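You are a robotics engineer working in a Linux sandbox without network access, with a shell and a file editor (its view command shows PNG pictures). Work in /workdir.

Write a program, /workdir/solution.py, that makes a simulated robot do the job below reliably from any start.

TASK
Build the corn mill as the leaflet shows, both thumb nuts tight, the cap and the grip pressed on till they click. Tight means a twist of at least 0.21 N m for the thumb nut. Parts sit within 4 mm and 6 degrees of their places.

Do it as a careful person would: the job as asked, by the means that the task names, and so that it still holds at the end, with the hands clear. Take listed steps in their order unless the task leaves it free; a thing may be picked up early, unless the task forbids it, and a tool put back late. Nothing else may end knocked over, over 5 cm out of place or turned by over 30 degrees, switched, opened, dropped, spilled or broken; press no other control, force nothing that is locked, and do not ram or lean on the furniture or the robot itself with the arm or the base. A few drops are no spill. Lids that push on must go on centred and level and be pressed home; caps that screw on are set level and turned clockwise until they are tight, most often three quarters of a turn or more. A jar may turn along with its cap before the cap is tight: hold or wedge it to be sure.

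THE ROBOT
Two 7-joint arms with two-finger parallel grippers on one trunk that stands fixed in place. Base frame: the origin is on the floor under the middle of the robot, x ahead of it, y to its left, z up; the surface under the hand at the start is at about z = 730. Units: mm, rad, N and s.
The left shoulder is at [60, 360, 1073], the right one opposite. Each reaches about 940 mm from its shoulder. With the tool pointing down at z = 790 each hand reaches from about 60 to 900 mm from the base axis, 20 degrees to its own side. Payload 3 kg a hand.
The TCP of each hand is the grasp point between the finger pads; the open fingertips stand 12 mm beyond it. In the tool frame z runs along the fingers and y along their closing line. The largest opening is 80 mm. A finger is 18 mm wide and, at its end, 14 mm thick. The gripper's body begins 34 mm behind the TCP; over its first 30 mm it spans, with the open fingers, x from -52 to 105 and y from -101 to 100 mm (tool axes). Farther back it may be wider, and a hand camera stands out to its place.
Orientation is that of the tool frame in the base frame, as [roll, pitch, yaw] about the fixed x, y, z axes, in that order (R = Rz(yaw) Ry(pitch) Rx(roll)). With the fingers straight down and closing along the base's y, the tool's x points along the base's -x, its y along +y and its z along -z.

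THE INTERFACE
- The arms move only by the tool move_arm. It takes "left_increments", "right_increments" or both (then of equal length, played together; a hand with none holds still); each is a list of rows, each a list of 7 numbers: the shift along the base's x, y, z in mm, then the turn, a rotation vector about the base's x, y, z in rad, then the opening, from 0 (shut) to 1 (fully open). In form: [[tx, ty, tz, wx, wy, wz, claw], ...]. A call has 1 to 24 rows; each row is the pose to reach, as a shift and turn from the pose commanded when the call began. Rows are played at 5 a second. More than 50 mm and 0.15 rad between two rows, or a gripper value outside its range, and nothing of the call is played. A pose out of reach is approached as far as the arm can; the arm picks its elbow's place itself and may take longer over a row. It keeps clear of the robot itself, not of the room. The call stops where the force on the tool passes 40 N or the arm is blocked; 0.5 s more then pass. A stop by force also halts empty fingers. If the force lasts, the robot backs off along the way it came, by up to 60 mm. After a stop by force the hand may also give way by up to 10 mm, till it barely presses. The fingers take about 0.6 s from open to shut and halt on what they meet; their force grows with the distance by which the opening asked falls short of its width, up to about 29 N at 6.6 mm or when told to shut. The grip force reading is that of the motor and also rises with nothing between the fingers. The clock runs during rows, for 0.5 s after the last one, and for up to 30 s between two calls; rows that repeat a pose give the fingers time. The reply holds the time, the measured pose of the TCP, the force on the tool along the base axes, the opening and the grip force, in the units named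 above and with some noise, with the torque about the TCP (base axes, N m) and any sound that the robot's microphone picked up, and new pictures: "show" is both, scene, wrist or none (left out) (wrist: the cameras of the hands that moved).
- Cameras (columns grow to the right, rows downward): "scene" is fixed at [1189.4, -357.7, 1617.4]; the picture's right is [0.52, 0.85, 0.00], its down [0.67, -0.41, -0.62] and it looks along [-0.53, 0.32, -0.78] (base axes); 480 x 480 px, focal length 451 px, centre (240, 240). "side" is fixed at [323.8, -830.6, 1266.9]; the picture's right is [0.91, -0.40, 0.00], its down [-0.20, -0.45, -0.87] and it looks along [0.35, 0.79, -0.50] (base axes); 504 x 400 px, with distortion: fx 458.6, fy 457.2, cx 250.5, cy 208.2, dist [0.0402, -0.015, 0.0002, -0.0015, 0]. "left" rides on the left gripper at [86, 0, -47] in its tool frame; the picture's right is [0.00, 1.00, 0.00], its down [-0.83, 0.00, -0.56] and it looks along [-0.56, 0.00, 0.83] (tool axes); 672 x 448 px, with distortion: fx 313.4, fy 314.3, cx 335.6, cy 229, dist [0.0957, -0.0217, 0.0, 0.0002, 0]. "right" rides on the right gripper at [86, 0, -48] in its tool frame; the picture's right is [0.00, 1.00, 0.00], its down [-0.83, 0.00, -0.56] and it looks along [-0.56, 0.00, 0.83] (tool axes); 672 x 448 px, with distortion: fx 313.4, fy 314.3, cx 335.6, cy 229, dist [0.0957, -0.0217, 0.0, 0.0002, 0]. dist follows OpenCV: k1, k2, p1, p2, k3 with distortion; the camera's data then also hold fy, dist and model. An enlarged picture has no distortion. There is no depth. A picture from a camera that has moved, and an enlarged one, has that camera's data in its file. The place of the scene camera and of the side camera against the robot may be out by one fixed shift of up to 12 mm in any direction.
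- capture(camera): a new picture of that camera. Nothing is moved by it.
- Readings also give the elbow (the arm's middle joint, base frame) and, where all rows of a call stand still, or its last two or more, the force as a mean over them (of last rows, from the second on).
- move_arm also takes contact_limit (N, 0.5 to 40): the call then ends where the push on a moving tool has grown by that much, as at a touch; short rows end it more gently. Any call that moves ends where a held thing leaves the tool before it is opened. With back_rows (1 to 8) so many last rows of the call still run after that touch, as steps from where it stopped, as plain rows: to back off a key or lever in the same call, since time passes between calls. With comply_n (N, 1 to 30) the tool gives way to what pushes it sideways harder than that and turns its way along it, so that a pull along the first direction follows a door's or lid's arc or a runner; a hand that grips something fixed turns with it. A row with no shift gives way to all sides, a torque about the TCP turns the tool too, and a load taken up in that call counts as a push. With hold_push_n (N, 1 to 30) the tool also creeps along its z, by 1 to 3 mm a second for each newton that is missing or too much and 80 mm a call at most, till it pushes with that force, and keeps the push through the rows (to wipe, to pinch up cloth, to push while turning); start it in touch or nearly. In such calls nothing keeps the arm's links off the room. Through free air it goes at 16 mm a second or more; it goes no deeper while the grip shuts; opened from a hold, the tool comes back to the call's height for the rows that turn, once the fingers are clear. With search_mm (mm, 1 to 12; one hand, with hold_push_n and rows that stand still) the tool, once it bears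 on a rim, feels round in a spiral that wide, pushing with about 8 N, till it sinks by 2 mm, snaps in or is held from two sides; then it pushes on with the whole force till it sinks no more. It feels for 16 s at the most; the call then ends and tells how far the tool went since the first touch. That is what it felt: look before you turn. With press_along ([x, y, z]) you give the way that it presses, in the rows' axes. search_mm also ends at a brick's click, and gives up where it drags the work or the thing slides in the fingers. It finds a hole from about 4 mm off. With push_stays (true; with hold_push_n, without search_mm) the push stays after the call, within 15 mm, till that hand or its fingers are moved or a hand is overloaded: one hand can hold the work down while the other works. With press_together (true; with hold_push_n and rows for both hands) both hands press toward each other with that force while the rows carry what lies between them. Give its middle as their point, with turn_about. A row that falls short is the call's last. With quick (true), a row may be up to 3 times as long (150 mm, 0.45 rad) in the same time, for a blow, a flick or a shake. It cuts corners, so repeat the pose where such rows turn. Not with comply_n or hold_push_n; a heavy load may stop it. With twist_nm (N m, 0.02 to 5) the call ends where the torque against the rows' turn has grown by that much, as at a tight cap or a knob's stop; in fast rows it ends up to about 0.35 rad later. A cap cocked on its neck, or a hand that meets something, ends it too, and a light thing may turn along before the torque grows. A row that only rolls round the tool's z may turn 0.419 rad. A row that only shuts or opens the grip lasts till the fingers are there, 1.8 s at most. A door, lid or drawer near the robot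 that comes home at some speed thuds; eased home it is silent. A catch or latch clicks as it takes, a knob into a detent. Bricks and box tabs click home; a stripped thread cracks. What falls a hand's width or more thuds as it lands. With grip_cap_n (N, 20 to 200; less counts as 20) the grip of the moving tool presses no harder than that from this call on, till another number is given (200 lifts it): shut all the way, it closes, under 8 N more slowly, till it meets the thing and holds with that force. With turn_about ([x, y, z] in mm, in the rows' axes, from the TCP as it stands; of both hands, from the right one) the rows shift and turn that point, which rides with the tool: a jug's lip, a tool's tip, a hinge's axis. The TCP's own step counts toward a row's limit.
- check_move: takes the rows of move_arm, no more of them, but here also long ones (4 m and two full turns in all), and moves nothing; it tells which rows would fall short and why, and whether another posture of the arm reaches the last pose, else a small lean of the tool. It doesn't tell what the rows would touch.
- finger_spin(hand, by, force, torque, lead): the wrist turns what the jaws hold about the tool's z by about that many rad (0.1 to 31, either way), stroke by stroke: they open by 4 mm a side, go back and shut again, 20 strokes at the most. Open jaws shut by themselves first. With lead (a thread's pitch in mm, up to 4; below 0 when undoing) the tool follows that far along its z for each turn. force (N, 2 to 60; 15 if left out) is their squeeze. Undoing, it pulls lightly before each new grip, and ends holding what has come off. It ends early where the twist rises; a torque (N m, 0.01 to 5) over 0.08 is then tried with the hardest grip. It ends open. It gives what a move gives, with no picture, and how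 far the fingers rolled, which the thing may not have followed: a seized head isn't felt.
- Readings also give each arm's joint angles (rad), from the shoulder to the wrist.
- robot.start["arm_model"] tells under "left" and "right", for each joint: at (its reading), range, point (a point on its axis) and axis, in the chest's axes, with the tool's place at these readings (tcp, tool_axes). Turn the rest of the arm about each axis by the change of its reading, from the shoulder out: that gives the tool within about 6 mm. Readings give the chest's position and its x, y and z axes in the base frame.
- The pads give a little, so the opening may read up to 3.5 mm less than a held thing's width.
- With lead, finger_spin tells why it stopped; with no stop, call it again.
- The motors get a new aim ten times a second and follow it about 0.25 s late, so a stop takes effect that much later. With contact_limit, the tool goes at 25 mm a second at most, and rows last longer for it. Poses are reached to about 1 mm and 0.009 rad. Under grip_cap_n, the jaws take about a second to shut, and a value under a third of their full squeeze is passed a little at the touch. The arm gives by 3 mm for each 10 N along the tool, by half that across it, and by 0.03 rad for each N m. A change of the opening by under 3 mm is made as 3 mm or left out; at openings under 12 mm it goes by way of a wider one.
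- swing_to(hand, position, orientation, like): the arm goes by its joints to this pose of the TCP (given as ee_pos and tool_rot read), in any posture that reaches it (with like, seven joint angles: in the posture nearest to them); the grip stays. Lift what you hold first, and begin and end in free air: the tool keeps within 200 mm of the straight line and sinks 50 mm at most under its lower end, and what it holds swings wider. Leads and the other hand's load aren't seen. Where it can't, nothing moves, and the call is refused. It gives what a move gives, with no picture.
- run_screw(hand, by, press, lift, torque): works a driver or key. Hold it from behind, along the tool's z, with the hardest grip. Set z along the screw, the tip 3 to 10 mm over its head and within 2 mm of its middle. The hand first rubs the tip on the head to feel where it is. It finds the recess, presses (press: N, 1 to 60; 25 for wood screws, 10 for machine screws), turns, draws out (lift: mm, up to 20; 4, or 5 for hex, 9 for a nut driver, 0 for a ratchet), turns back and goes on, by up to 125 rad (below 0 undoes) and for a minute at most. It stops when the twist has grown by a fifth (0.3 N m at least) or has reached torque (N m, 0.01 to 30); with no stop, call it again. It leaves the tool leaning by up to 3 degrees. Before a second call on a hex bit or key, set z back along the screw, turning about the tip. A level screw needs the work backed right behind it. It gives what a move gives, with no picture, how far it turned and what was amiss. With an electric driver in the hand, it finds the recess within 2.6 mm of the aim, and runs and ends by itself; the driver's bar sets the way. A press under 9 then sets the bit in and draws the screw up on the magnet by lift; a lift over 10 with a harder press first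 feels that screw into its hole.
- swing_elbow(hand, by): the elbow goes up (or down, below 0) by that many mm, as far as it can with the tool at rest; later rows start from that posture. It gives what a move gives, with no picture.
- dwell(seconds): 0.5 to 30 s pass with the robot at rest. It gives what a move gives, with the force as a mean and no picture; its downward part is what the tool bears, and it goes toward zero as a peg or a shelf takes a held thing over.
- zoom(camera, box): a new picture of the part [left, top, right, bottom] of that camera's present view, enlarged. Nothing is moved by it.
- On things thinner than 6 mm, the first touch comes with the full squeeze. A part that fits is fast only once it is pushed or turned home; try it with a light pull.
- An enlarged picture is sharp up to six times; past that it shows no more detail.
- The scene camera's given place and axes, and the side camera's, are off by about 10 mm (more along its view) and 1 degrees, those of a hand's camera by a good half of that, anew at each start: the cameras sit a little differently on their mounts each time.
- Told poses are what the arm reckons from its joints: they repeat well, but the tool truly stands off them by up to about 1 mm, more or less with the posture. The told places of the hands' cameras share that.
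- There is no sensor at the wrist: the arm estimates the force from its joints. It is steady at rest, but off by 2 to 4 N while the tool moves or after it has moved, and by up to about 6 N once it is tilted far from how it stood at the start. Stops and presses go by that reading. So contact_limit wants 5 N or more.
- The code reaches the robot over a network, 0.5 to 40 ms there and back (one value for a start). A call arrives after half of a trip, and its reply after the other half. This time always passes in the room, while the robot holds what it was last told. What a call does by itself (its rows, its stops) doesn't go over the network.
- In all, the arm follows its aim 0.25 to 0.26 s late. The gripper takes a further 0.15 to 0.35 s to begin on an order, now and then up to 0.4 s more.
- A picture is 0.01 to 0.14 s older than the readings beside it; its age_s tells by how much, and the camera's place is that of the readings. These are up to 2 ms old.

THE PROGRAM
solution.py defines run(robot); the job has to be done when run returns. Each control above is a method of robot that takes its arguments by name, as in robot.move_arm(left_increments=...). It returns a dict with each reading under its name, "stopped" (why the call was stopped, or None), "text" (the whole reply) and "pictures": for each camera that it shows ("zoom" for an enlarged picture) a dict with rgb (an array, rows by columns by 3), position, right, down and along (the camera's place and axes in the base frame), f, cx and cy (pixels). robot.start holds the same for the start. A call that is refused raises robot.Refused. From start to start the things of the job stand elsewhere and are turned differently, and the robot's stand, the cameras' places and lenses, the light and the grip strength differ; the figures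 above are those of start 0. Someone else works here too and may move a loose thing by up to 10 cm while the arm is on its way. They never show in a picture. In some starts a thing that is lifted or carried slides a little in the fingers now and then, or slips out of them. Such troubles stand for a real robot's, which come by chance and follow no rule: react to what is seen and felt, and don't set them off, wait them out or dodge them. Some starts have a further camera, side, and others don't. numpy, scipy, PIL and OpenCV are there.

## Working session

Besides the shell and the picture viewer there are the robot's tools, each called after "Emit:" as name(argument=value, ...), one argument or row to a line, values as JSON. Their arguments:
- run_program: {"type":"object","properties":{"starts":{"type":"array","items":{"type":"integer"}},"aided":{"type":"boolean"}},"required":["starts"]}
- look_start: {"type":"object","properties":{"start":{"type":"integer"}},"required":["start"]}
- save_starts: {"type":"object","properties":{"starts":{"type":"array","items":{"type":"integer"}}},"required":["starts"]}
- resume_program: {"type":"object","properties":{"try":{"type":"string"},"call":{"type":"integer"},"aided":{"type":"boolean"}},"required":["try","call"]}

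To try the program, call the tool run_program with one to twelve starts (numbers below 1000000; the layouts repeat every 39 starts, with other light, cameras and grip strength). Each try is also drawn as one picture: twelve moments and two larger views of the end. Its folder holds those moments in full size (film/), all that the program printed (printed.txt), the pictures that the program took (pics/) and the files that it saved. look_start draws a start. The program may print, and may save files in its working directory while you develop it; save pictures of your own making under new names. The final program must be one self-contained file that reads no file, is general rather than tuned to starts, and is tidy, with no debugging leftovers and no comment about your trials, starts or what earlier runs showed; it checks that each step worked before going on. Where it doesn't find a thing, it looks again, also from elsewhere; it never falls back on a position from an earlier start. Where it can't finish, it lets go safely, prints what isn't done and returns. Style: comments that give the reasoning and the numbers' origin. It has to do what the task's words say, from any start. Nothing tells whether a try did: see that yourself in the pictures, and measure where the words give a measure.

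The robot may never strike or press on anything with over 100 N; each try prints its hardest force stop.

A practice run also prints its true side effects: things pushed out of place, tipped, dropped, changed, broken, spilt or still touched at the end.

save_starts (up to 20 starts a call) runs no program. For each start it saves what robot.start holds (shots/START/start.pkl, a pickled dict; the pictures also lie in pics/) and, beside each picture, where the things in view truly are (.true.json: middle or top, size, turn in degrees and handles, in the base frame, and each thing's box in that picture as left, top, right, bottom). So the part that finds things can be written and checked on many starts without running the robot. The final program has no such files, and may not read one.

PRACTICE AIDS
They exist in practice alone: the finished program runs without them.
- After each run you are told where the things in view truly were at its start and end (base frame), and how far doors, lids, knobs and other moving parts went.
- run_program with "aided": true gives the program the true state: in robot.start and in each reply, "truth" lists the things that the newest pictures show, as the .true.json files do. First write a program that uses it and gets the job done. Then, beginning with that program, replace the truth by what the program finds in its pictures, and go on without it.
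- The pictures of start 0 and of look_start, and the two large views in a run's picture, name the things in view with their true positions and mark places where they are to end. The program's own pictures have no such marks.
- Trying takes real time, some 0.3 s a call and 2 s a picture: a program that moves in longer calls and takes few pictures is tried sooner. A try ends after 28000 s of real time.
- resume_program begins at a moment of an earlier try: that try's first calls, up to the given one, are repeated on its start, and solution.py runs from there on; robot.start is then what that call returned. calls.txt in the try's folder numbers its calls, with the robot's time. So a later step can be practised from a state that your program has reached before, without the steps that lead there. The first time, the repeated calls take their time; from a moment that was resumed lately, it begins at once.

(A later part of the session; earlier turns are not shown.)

Emit:
resume_program(
  try="012_start0",
  call=60,
)

```text
start 0: the program ran to its end; ended at 275 s after 140 calls; force stops 0; side effects: none; picture: runs/016_start0/film.png
truly, at the start (base frame, mm): mill base middle [645.0, -33.0, 823.0], turned -91.0 degrees; masa pan middle [567.0, 204.0, 759.0], turned -102.0 degrees; bed stone middle [768.0, 186.0, 763.0], turned -91.0 degrees; runner stone middle [791.0, 342.0, 763.0], turned -35.0 degrees; corn hopper middle [534.0, -269.0, 767.0], turned 23.0 degrees; feed shaft middle [639.0, 352.0, 812.0], turned -91.0 degrees; mill bridge middle [780.0, -34.0, 755.0], turned -91.0 degrees; red nylon bush middle [526.0, 384.0, 751.0], turned -42.0 degrees; mill crank middle [633.0, -465.0, 762.0], turned 112.0 degrees; thumb nut middle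 [672.0, -206.0, 750.0], turned -45.0 degrees; thumb nut middle [507.0, -111.0, 750.0], turned -36.0 degrees; black shaft cap middle [797.0, -204.0, 751.0], turned -105.0 degrees; wooden grip middle [660.0, -264.0, 763.0], turned -100.0 degrees; cream prep board middle [665.0, -33.0, 749.0], turned -91.0 degrees
truly, at the end (base frame, mm): mill base middle [645.0, -33.0, 823.0], turned -91.0 degrees; masa pan middle [567.0, 204.0, 759.0], turned -102.0 degrees; bed stone middle [768.0, 186.0, 763.0], turned -91.0 degrees; runner stone middle [791.0, 342.0, 763.0], turned -35.0 degrees; corn hopper middle [534.0, -269.0, 767.0], turned 23.0 degrees; feed shaft middle [639.0, 352.0, 812.0], turned -91.0 degrees; mill bridge middle [780.0, -34.0, 755.0], turned -91.0 degrees; red nylon bush middle [526.0, 384.0, 751.0], turned -42.0 degrees; mill crank middle [633.0, -465.0, 762.0], turned 112.0 degrees; thumb nut middle [672.0, -206.0, 750.0], turned -45.0 degrees; thumb nut middle [507.0, -111.0, 750.0], turned -36.0 degrees; black shaft cap middle [797.0, -204.0, 751.0], turned -105.0 degrees; wooden grip middle [660.0, -264.0, 763.0], turned -100.0 degrees; dial middle [590.0, -710.0, 948.0], turned to 0.0 degrees (shut 0.0, open 355.0); kitchen timer middle [590.0, -710.0, 917.0], turned -100.0 degrees; cream prep board middle [665.0, -33.0, 749.0], turned -91.0 degrees
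truly, parts that move: dial turns from 0 (shut) to 355 (open) degrees: 0 at the start, 0 to 0 on the way, 0 at the end
gap 80.1 left hand out of reach, approached as far as the arm can: row 1
base 0 [ 0.26  0.88  0.45  0.96 -0.15  1.51  0.9 ] 30.0 [ 332.9  252.1 1217.1]
base 1 [-0.07  0.44  0.7   1.83 -0.31  0.79 -0.13] 63.0 [ 255.1  319.9 1332.2]
[148 142s]     swing_elbow l {'hand': 'left', 'by': 150} p [ 627.4  -17.4 1002. ] F [1.2, -0.6, -0.3] M [0.12, 0.28, -0.26] gap 80.1 left hand out of reach, approached as far as the arm can: row 1
base 2 [ 0.17  0.65  0.63  1.43 -0.49  1.22 -1.21] 60.0 [ 291.9  271.1 1285. ]
[155 150s]     swing_elbow l {'hand': 'left', 'by': 150} p [ 652.8  -41.1 1003.7] F [-1.6, 0.5, -0.3] M [0.02, -0.08, -0.28] gap 80.1 left hand out of reach, approached as far as the arm can: row 1
base 3 [ 0.25  0.73  0.49  1.22 -0.28  1.35 -2.58] 42.0 [ 308.1  257.8 1259. ]
pan 0 [-0.03  0.16  0.31  2.51 -0.53  0.29 -2.23] 15.0 [ 188.9  337.8 1372.2]
pan 1 [-0.15  0.27  0.36  2.29  0.18  0.62 -1.75] 26.0 [ 219.9  355.1 1357. ]
pan 2 [ 0.2   0.3   0.11  2.17 -0.09  0.77 -0.21] 9.0 [ 227.8  317.  1350.1]
pan 3 [ 0.39  0.21 -0.06  2.35 -0.13  0.52  1.03] 4.0 [ 198.1  309.  1364. ]
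bed 0 [ 0.17  1.   -0.01  1.    0.2   1.3   0.76] 1.0 [ 366.   306.9 1172.9]
bed 1 [ 0.09  0.66  0.15  1.72 -0.06  0.58 -0.3 ] 20.0 [ 315.   325.  1273.1]
bed 2 [ 0.07  0.83  0.28  1.38 -0.36  1.   -1.27] 32.0 [ 343.9  318.  1228.9]
bed 3 [-0.11  0.96  0.53  1.19 -0.42  1.18 -2.52] 52.0 [ 363.   351.8 1193.9]
runner 0 [-0.29  0.69  0.38  1.72 -0.59  0.62 -2.28] 49.0 [ 318.   404.1 1268. ]
[180 191s]     swing_elbow l {'hand': 'left', 'by': 150} p [787.7 357.8 870.7] F [-0.1, 1.3, -2.1] M [-0.02, 0.11, -0.34] gap 80.1 left hand out of reach, approached as far as the arm can: row 1
runner 1 [-0.2   0.81  0.21  1.4   0.05  0.94 -1.61] 25.0 [ 342.9  401.2 1231.1]
runner 2 [ 0.1   0.91 -0.1   1.18  0.05  1.14 -0.32] 9.0 [ 359.   338.  1203.1]
runner 3 [ 0.31  0.78 -0.33  1.49  0.2   0.85  0.83] 40.0 [ 332.   300.1 1243.1]
skip bush 0
bush 1 [ 0.    0.2   0.    2.65  0.47  0.11 -0.7 ] 0.0 [ 203.8  360.1 1366. ]
bush 2 [ 0.08  0.14 -0.1   2.5  -0.18  0.51 -1.32] 4.0 [ 185.9  358.1 1374. ]
bush 3 [ 0.01  0.27 -0.07  2.41  0.12  0.56 -2.81] 6.0 [ 224.   363.9 1355. ]
shaft 0 [ 0.18  0.16 -0.14  2.35 -0.24  0.41 -2.45] 6.0 [ 191.   348.  1371.9]
shaft 1 [ 0.07  0.28 -0.14  2.1   0.34  0.8  -1.82] 10.0 [ 226.  361. 1354.]
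shaft 2 [ 0.38  0.37 -0.37  1.97  0.13  0.92 -0.37] 32.0 [ 243.1  319.9 1341.1]
shaft 3 [ 0.59  0.28 -0.56  2.17  0.11  0.68  0.86] 39.0 [ 212.   310.  1358.1]
[200 226s] end
```

```bash
cd /workdir && ls && wc -l src/*.py
```

```text
__pycache__
ba.py
build.sh
cal.pkl
cal8.pkl
dev.py
ed.py
fm.py
geo.py
geo2.py
m1.png
mont.py
pics
runs
shots
solution.py
src
start0
t1.py
t2.py
t3.py
t4.py
t5.py
tfind.py
tools_m.py
tplan.py
x_elbow.py
x_hand.py
x_model.py
xlib.py
z_debug.py
   88 src/a_head.py
  157 src/b_shapes.py
   60 src/c_parts.py
  153 src/d_view.py
  123 src/e_fit.py
  159 src/f_arm.py
  177 src/g_world.py
  160 src/h_plan.py
  266 src/i_build.py
 1343 total
```

```bash
cd /workdir && cat src/a_head.py src/b_shapes.py src/c_parts.py
```

```text
import collections
import copy
import functools
import itertools

import cv2
import numpy as np
from scipy import ndimage
from scipy.optimize import least_squares
from scipy.spatial.transform import Rotation

# ----------------------------------------------------------------------------------------------
# Poses: 4 x 4 matrices in the base frame, in mm
# ----------------------------------------------------------------------------------------------

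UP = np.array([0.0, 0.0, 1.0])
DOWN = np.diag([-1.0, 1.0, -1.0])  # the tool's axes with the fingers down, camera toward the robot


def unit(v):
    v = np.asarray(v, float)
    return v / np.maximum(np.linalg.norm(v, axis=-1, keepdims=True), 1e-12)


def rot(vector):
    return cv2.Rodrigues(np.asarray(vector, float))[0]


def rotvec(R):
    return Rotation.from_matrix(R).as_rotvec()


def rot_z(angle):
    return rot(UP * angle)


def rot_between(a, b):
    """The smallest rotation that takes direction a to direction b."""
    a, b = unit(a), unit(b)
    axis = np.cross(a, b)
    if np.linalg.norm(axis) < 1e-9 and a @ b < 0:
        axis = np.cross(a, [0.6, 0.8, 0.0]) * 1e-9
    return rot(unit(axis) * np.arctan2(np.linalg.norm(axis), a @ b))


def wrap(angle, period=2 * np.pi):
    return (angle + period / 2) % period - period / 2


def pose(p=(0, 0, 0), R=np.eye(3)):
    T = np.eye(4)
    T[:3, :3], T[:3, 3] = R, p
    return T


def inv(T):
    return pose(-T[:3, :3].T @ T[:3, 3], T[:3, :3].T)


def apply(T, points):
    return np.asarray(points, float) @ T[:3, :3].T + T[:3, 3]


def shifted(T, by):
    return pose(T[:3, 3] + by, T[:3, :3])


def heading(T):
    """The direction of a pose's x axis about the vertical."""
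    return np.arctan2(T[1, 0], T[0, 0])


def tilt(T):
    """The angle between a pose's z axis and the vertical, in degrees."""
    return np.degrees(np.arccos(np.clip(T[2, 2], -1, 1)))


def tool_axes(yaw, lean=(0, 0, 0)):
    """Fingers down, turned by yaw about the vertical, then leaned by a level rotation vector."""
    return rot(lean) @ rot_z(yaw) @ DOWN


def yaw_and_lean(R):
    lean = rot_between(-UP, R[:, 2])
    level = lean.T @ R @ DOWN
    return np.arctan2(level[1, 0], level[0, 0]), rotvec(lean)


# ----------------------------------------------------------------------------------------------
# Shapes: what a camera should see of a part (edges, coloured surface) and what the part hides
# ----------------------------------------------------------------------------------------------

GRAZE = 0.8  # mm: a surface this close to an edge is the edge's own and does not hide it


class Lathe:
    """A solid of revolution. The profile lists (radius, height) anticlockwise round its section;
    a third entry marks a corner that shows no clear edge."""

    def __init__(self, colour, profile, at=(0, 0)):
        self.colour = colour
        self.at = np.array([*at, 0.0])
        self.sharp = [len(corner) == 2 and corner[0] > 0 for corner in profile]
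        self.a = np.array([corner[:2] for corner in profile], float)
        self.b = np.roll(self.a, -1, axis=0)
        t = np.linspace(0, 2 * np.pi, 24, endpoint=False)
        self.hull = np.vstack([np.c_[r * np.cos(t), r * np.sin(t), 0 * t + z] for r, z in self.a]) + self.at

    def edges(self, eye, step):
        """Points and tangents on the corner circles and on the outlines seen from eye."""
        eye = eye - self.at
        points, tangents = [], []
        for (r, z), (r1, z1), sharp in zip(self.a, self.b, self.sharp):
            if sharp:
                t = np.linspace(0, 2 * np.pi, max(16, int(2 * np.pi * r / step)), endpoint=False)
                points.append(np.c_[r * np.cos(t), r * np.sin(t), 0 * t + z])
                tangents.append(np.c_[-np.sin(t), np.cos(t), 0 * t])
            if z1 - z > 2.5 and r > 0:
                # The outline is where the sight line is tangent to this cone.
                c = (r + (r1 - r) / (z1 - z) * (eye[2] - z)) / (np.hypot(*eye[:2]) + 1e-9)
                count = max(2, int((z1 - z) / step))
                s = (np.arange(count)[:, None] + 0.5) / count
                for side in (-1, 1) if abs(c) < 0.97 else ():
                    t = np.arctan2(eye[1], eye[0]) + side * np.arccos(c)
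                    low = np.array([r * np.cos(t), r * np.sin(t), z])
                    high = np.array([r1 * np.cos(t), r1 * np.sin(t), z1])
                    points.append(low + s * (high - low))
                    tangents.append(np.tile(unit(high - low), (count, 1)))
        if not points:
            return np.zeros((0, 3)), np.zeros((0, 3))
        return np.vstack(points) + self.at, np.vstack(tangents)

    def surface(self, step):
        points = [np.zeros((0, 3))]
        for a, b in zip(self.a, self.b):
            count = int(np.linalg.norm(b - a) / step + 0.7) if a[0] + b[0] > 0 else 0
            for r, z in a + (np.arange(count)[:, None] + 0.5) / max(count, 1) * (b - a):
                t = np.linspace(0, 2 * np.pi, max(4, int(2 * np.pi * r / step)), endpoint=False)
                points.append(np.c_[r * np.cos(t), r * np.sin(t), 0 * t + z])
        return np.vstack(points) + self.at

    def hides(self, eye, points):
        """Which sight lines from the points to eye cross one of the cones or flat rings."""
        p, d = points - self.at, unit(eye - points)
        length = np.linalg.norm(eye - points, axis=1)
        dd, pd, pp = (d[:, :2] ** 2).sum(1), (p[:, :2] * d[:, :2]).sum(1), (p[:, :2] ** 2).sum(1)
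        hit = np.zeros(len(p), bool)
        with np.errstate(all="ignore"):
            for (r0, z0), (r1, z1) in zip(self.a, self.b):
                if z0 == z1:
                    t = (z0 - p[:, 2]) / d[:, 2]
                    r = np.sqrt(pp + 2 * t * pd + t * t * dd)
                    hit |= (t > GRAZE) & (t < length) & ((r - r0) * (r - r1) <= 0)
                elif r0 + r1 > 0:
                    slope = (r1 - r0) / (z1 - z0)
                    r, dr = r0 + slope * (p[:, 2] - z0), slope * d[:, 2]
                    a, b, c = dd - dr * dr, pd - r * dr, pp - r * r
                    root = np.sqrt(b * b - a * c)
                    for t in ((-b - root) / a, (-b + root) / a):
                        z = p[:, 2] + t * d[:, 2]
                        hit |= (t > GRAZE) & (t < length) & ((z - z0) * (z - z1) <= 0)
        return hit

    def distance(self, points):
        """Distance to the solid with its bores and hollows filled; negative inside."""
        p = points - self.at
        r, z = np.hypot(p[:, 0], p[:, 1]), p[:, 2]
        gap = np.c_[r - self.a[:, 0].max(), np.maximum(self.a[:, 1].min() - z, z - self.a[:, 1].max())]
        return np.linalg.norm(np.maximum(gap, 0), axis=1) + np.minimum(gap.max(1), 0)


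class Box:
    def __init__(self, colour, x, y, z):
        self.colour = colour
        self.low, self.high = np.array([x, y, z], float).T
        self.hull = self.surface(max(self.high - self.low) / 8, rim=True)

    def edges(self, eye, step):
        points, tangents = [], []
        for k in range(3):
            count = max(1, int((self.high[k] - self.low[k]) / step))
            for ends in itertools.product((0, 1), repeat=2):
                line = np.tile(np.where(np.insert(ends, k, 0), self.high, self.low), (count, 1))
                line[:, k] += (np.arange(count) + 0.5) / count * (self.high[k] - self.low[k])
                points.append(line)
                tangents.append(np.tile(np.eye(3)[k], (count, 1)))
        return np.vstack(points), np.vstack(tangents)

    def surface(self, step, rim=False):
        """Points on the faces: the middles of a grid's cells, or with rim its nodes."""
        size = self.high - self.low
        counts = np.maximum(1, np.round(size / step)).astype(int)
        ticks = [np.arange(n + 1) / n if rim else (np.arange(n) + 0.5) / n for n in counts]
        faces = [np.stack(np.meshgrid(*ticks[:k], [0, 1], *ticks[k + 1:]), -1).reshape(-1, 3) for k in range(3)]
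        return self.low + np.unique(np.vstack(faces), axis=0) * size

    def hides(self, eye, points):
        d = unit(eye - points) + 1e-12
        t0, t1 = (self.low - points) / d, (self.high - points) / d
        enter, leave = np.minimum(t0, t1).max(1), np.maximum(t0, t1).min(1)
        return (leave > np.maximum(enter, GRAZE)) & (enter < np.linalg.norm(eye - points, axis=1))

    def distance(self, points):
        gap = np.maximum(self.low - points, points - self.high)
        return np.linalg.norm(np.maximum(gap, 0), axis=1) + np.minimum(gap.max(1), 0)


class Shape:
    """A rigid thing made of lathes and boxes. Its origin is at its foot, z along its axis."""

    def __init__(self, *solids):
        self.solids = solids
        self.hull = np.vstack([solid.hull for solid in solids])
        self.middle = (self.hull.min(0) + self.hull.max(0)) / 2
        self.radius = np.linalg.norm(self.hull - self.middle, axis=1).max()
        self.step = np.clip(self.radius / 12, 1.5, 5.0)  # a few hundred edge points for any size
        self.round = all(isinstance(solid, Lathe) and not solid.at.any() for solid in solids)
        patches = [solid.surface(2 * self.step) for solid in solids]
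        self.skin = np.vstack(patches)
        self.skin_colour = np.repeat([solid.colour for solid in solids], [len(p) for p in patches])

    def edges(self, eye):
        points, tangents = zip(*(solid.edges(eye, self.step) for solid in self.solids))
        return np.vstack(points), np.vstack(tangents)

    def hides(self, eye, points):
        return np.any([solid.hides(eye, points) for solid in self.solids], axis=0)

    def distance(self, points):
        return np.min([solid.distance(points) for solid in self.solids], axis=0)


def hidden(things, eye, points):
    """Which points are hidden from eye by any of the (shape, pose) pairs."""
    mask = np.zeros(len(points), bool)
    sight = unit(points - eye)
    for shape, T in things:
        to_middle = apply(T, shape.middle) - eye
        near = ~mask & (to_middle @ to_middle - (sight @ to_middle) ** 2 < shape.radius ** 2)
        if near.any():
            back = inv(T)
            mask[near] = shape.hides(apply(back, eye), apply(back, points[near]))
    return mask


# ----------------------------------------------------------------------------------------------
# The parts and the hand, in mm. The sizes were measured in enlarged, calibrated pictures.
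# ----------------------------------------------------------------------------------------------

def bore_mouth(radius, z, at):
    """The mouth of a hole in a box: an edge to look for, with no body."""
    return Lathe("green", [(radius, z), (radius + 0.01, z, 0)], at)


def post(x):
    return [Lathe("green", [(0, 16), (11, 16, 0), (8, 140), (0, 140)], (x, 0)),
            Lathe("steel", [(0, 140), (4, 140), (4, 160.9, 0), (2.9, 162), (0, 162)], (x, 0))]


STUD_X, STUD_TOP, PIN_X = 108.0, 162.0, 65.0

SHAPES = {
    "base": Shape(Box("green", (-124.5, 124.5), (-59.5, 59.5), (0, 15.5)),
                  Lathe("green", [(0, 16), (22, 16), (22, 35, 0), (20.3, 38), (0, 38)]),
                  Lathe("steel", [(0, 38), (12, 38, 0), (12, 47, 0), (9.8, 50), (0, 50)]),
                  *post(-STUD_X), *post(STUD_X)),
    "pan": Shape(Lathe("steel", [(22.6, 0), (82, 0), (82, 34), (79, 34), (79, 4), (22.6, 4)])),
    "bed": Shape(Lathe("stone", [(12.6, 0), (55, 0), (55, 22), (13, 22, 0), (6.6, 22, 0), (6.6, 12, 0), (12.6, 12, 0)]),
                 Lathe("brass", [(6.6, 22, 0), (13, 22), (13, 42), (6.6, 42)])),
    "runner": Shape(Lathe("stone", [(13.8, 0), (55, 0), (55, 22), (21.8, 22, 0), (21.8, 4, 0), (13.8, 4)]),
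                    Lathe("green", [(21.8, 22, 0), (27, 22), (27, 42), (21.8, 42)])),
    "hopper": Shape(Lathe("steel", [(29.5, 0), (31.5, 0, 0), (31.5, 17, 0), (64.1, 43.5), (64.1, 50), (62.4, 50),
                                    (62.4, 44.1), (29.5, 17.8)])),
    # The shaft's worm, from 40 to 80 mm, has no plain outline and is left out.
    "shaft": Shape(Lathe("steel", [(0, 0), (4.5, 0), (6, 1.5, 0), (6, 40, 0), (0, 40)]),
                   Lathe("steel", [(0, 80), (6, 80, 0), (6, 139.5, 0), (4.5, 141), (0, 141)])),
    "bridge": Shape(Box("green", (-124, 124), (-16, 16), (0, 10)), bore_mouth(10.6, 10, (0, 0)),
                    bore_mouth(4.6, 10, (-STUD_X, 0)), bore_mouth(4.6, 10, (STUD_X, 0))),
    "nut": Shape(Lathe("brass", [(4.25, 0), (8, 0), (8, 5), (14.3, 5), (14.3, 16), (4.25, 16)])),
    "bush": Shape(Lathe("red", [(6.5, 0), (10, 0), (10, 9), (15.5, 9), (15.5, 19), (6.5, 19)])),
    "crank": Shape(Lathe("green", [(6.4, 0), (14.5, 0), (14.5, 20), (6.4, 20)]),
                   Box("green", (12, 73.7), (-8.5, 8.5), (0, 11.7)),
                   Lathe("steel", [(0, 12), (4.9, 12), (4.9, 38.5, 0), (3.6, 40), (0, 40)], (PIN_X, 0))),
    "cap": Shape(Lathe("black", [(6.3, 0), (12, 0), (12, 16), (10, 18), (0, 18), (0, 12), (6.3, 12, 0)])),
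    "grip": Shape(Lathe("wood", [(5.3, 0), (10.5, 0), (12, 2, 0), (12, 40, 0), (10, 42), (0, 42), (0, 29), (5.3, 29, 0)])),
}
BOARD = Shape(Box("cream", (-170, 170), (-440, 440), (-12, 0)))
TABLE_Z, BOARD_Z = 730.0, 742.0
COUNTER_Z = 1030.0  # the counter to the right of the table, with what stands on it
TABLE_HALF = 545.0  # from the middle of the board to the wall on the left and to the table's right edge

# The shaft's socket on the board, with the foot of the shaft as its origin.
SOCKET = Shape(Lathe("cream", [(7, 0, 0), (14, 0), (14, 26), (7, 26)]))

# One finger with its pad's face at y = 0, a little oversize: the part of a picture that it covers.
FINGER = Shape(Box("black", (-10.5, 10.5), (-1, 16), (-12, 13.5)), Box("steel", (-12, 12), (0, 34), (-40, -8)))
# For clearances: a finger at its true size; the hand's body, its camera, the box at its back, the wrist.
FINGER_POINTS = np.vstack([Box("", (-9, 9), (0, 14), (-8, 12)).surface(6, rim=True),
                           Box("", (-10, 10), (8, 28), (-34, -14)).surface(8, rim=True)])
HAND = Shape(Box("", (-24, 24), (-102, 102), (-150, -34)), Box("", (24, 106), (-18, 18), (-100, -43)),
             Box("", (-53, -24), (-20, 20), (-85, -40)),
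             Lathe("", [(0, -290), (52, -290), (47, -150), (47, -100), (30, -60), (0, -60)]))
HAND_POINTS = np.vstack([box.surface(10, rim=True) for box in HAND.solids[:3]] + [HAND.solids[3].surface(16)])
```

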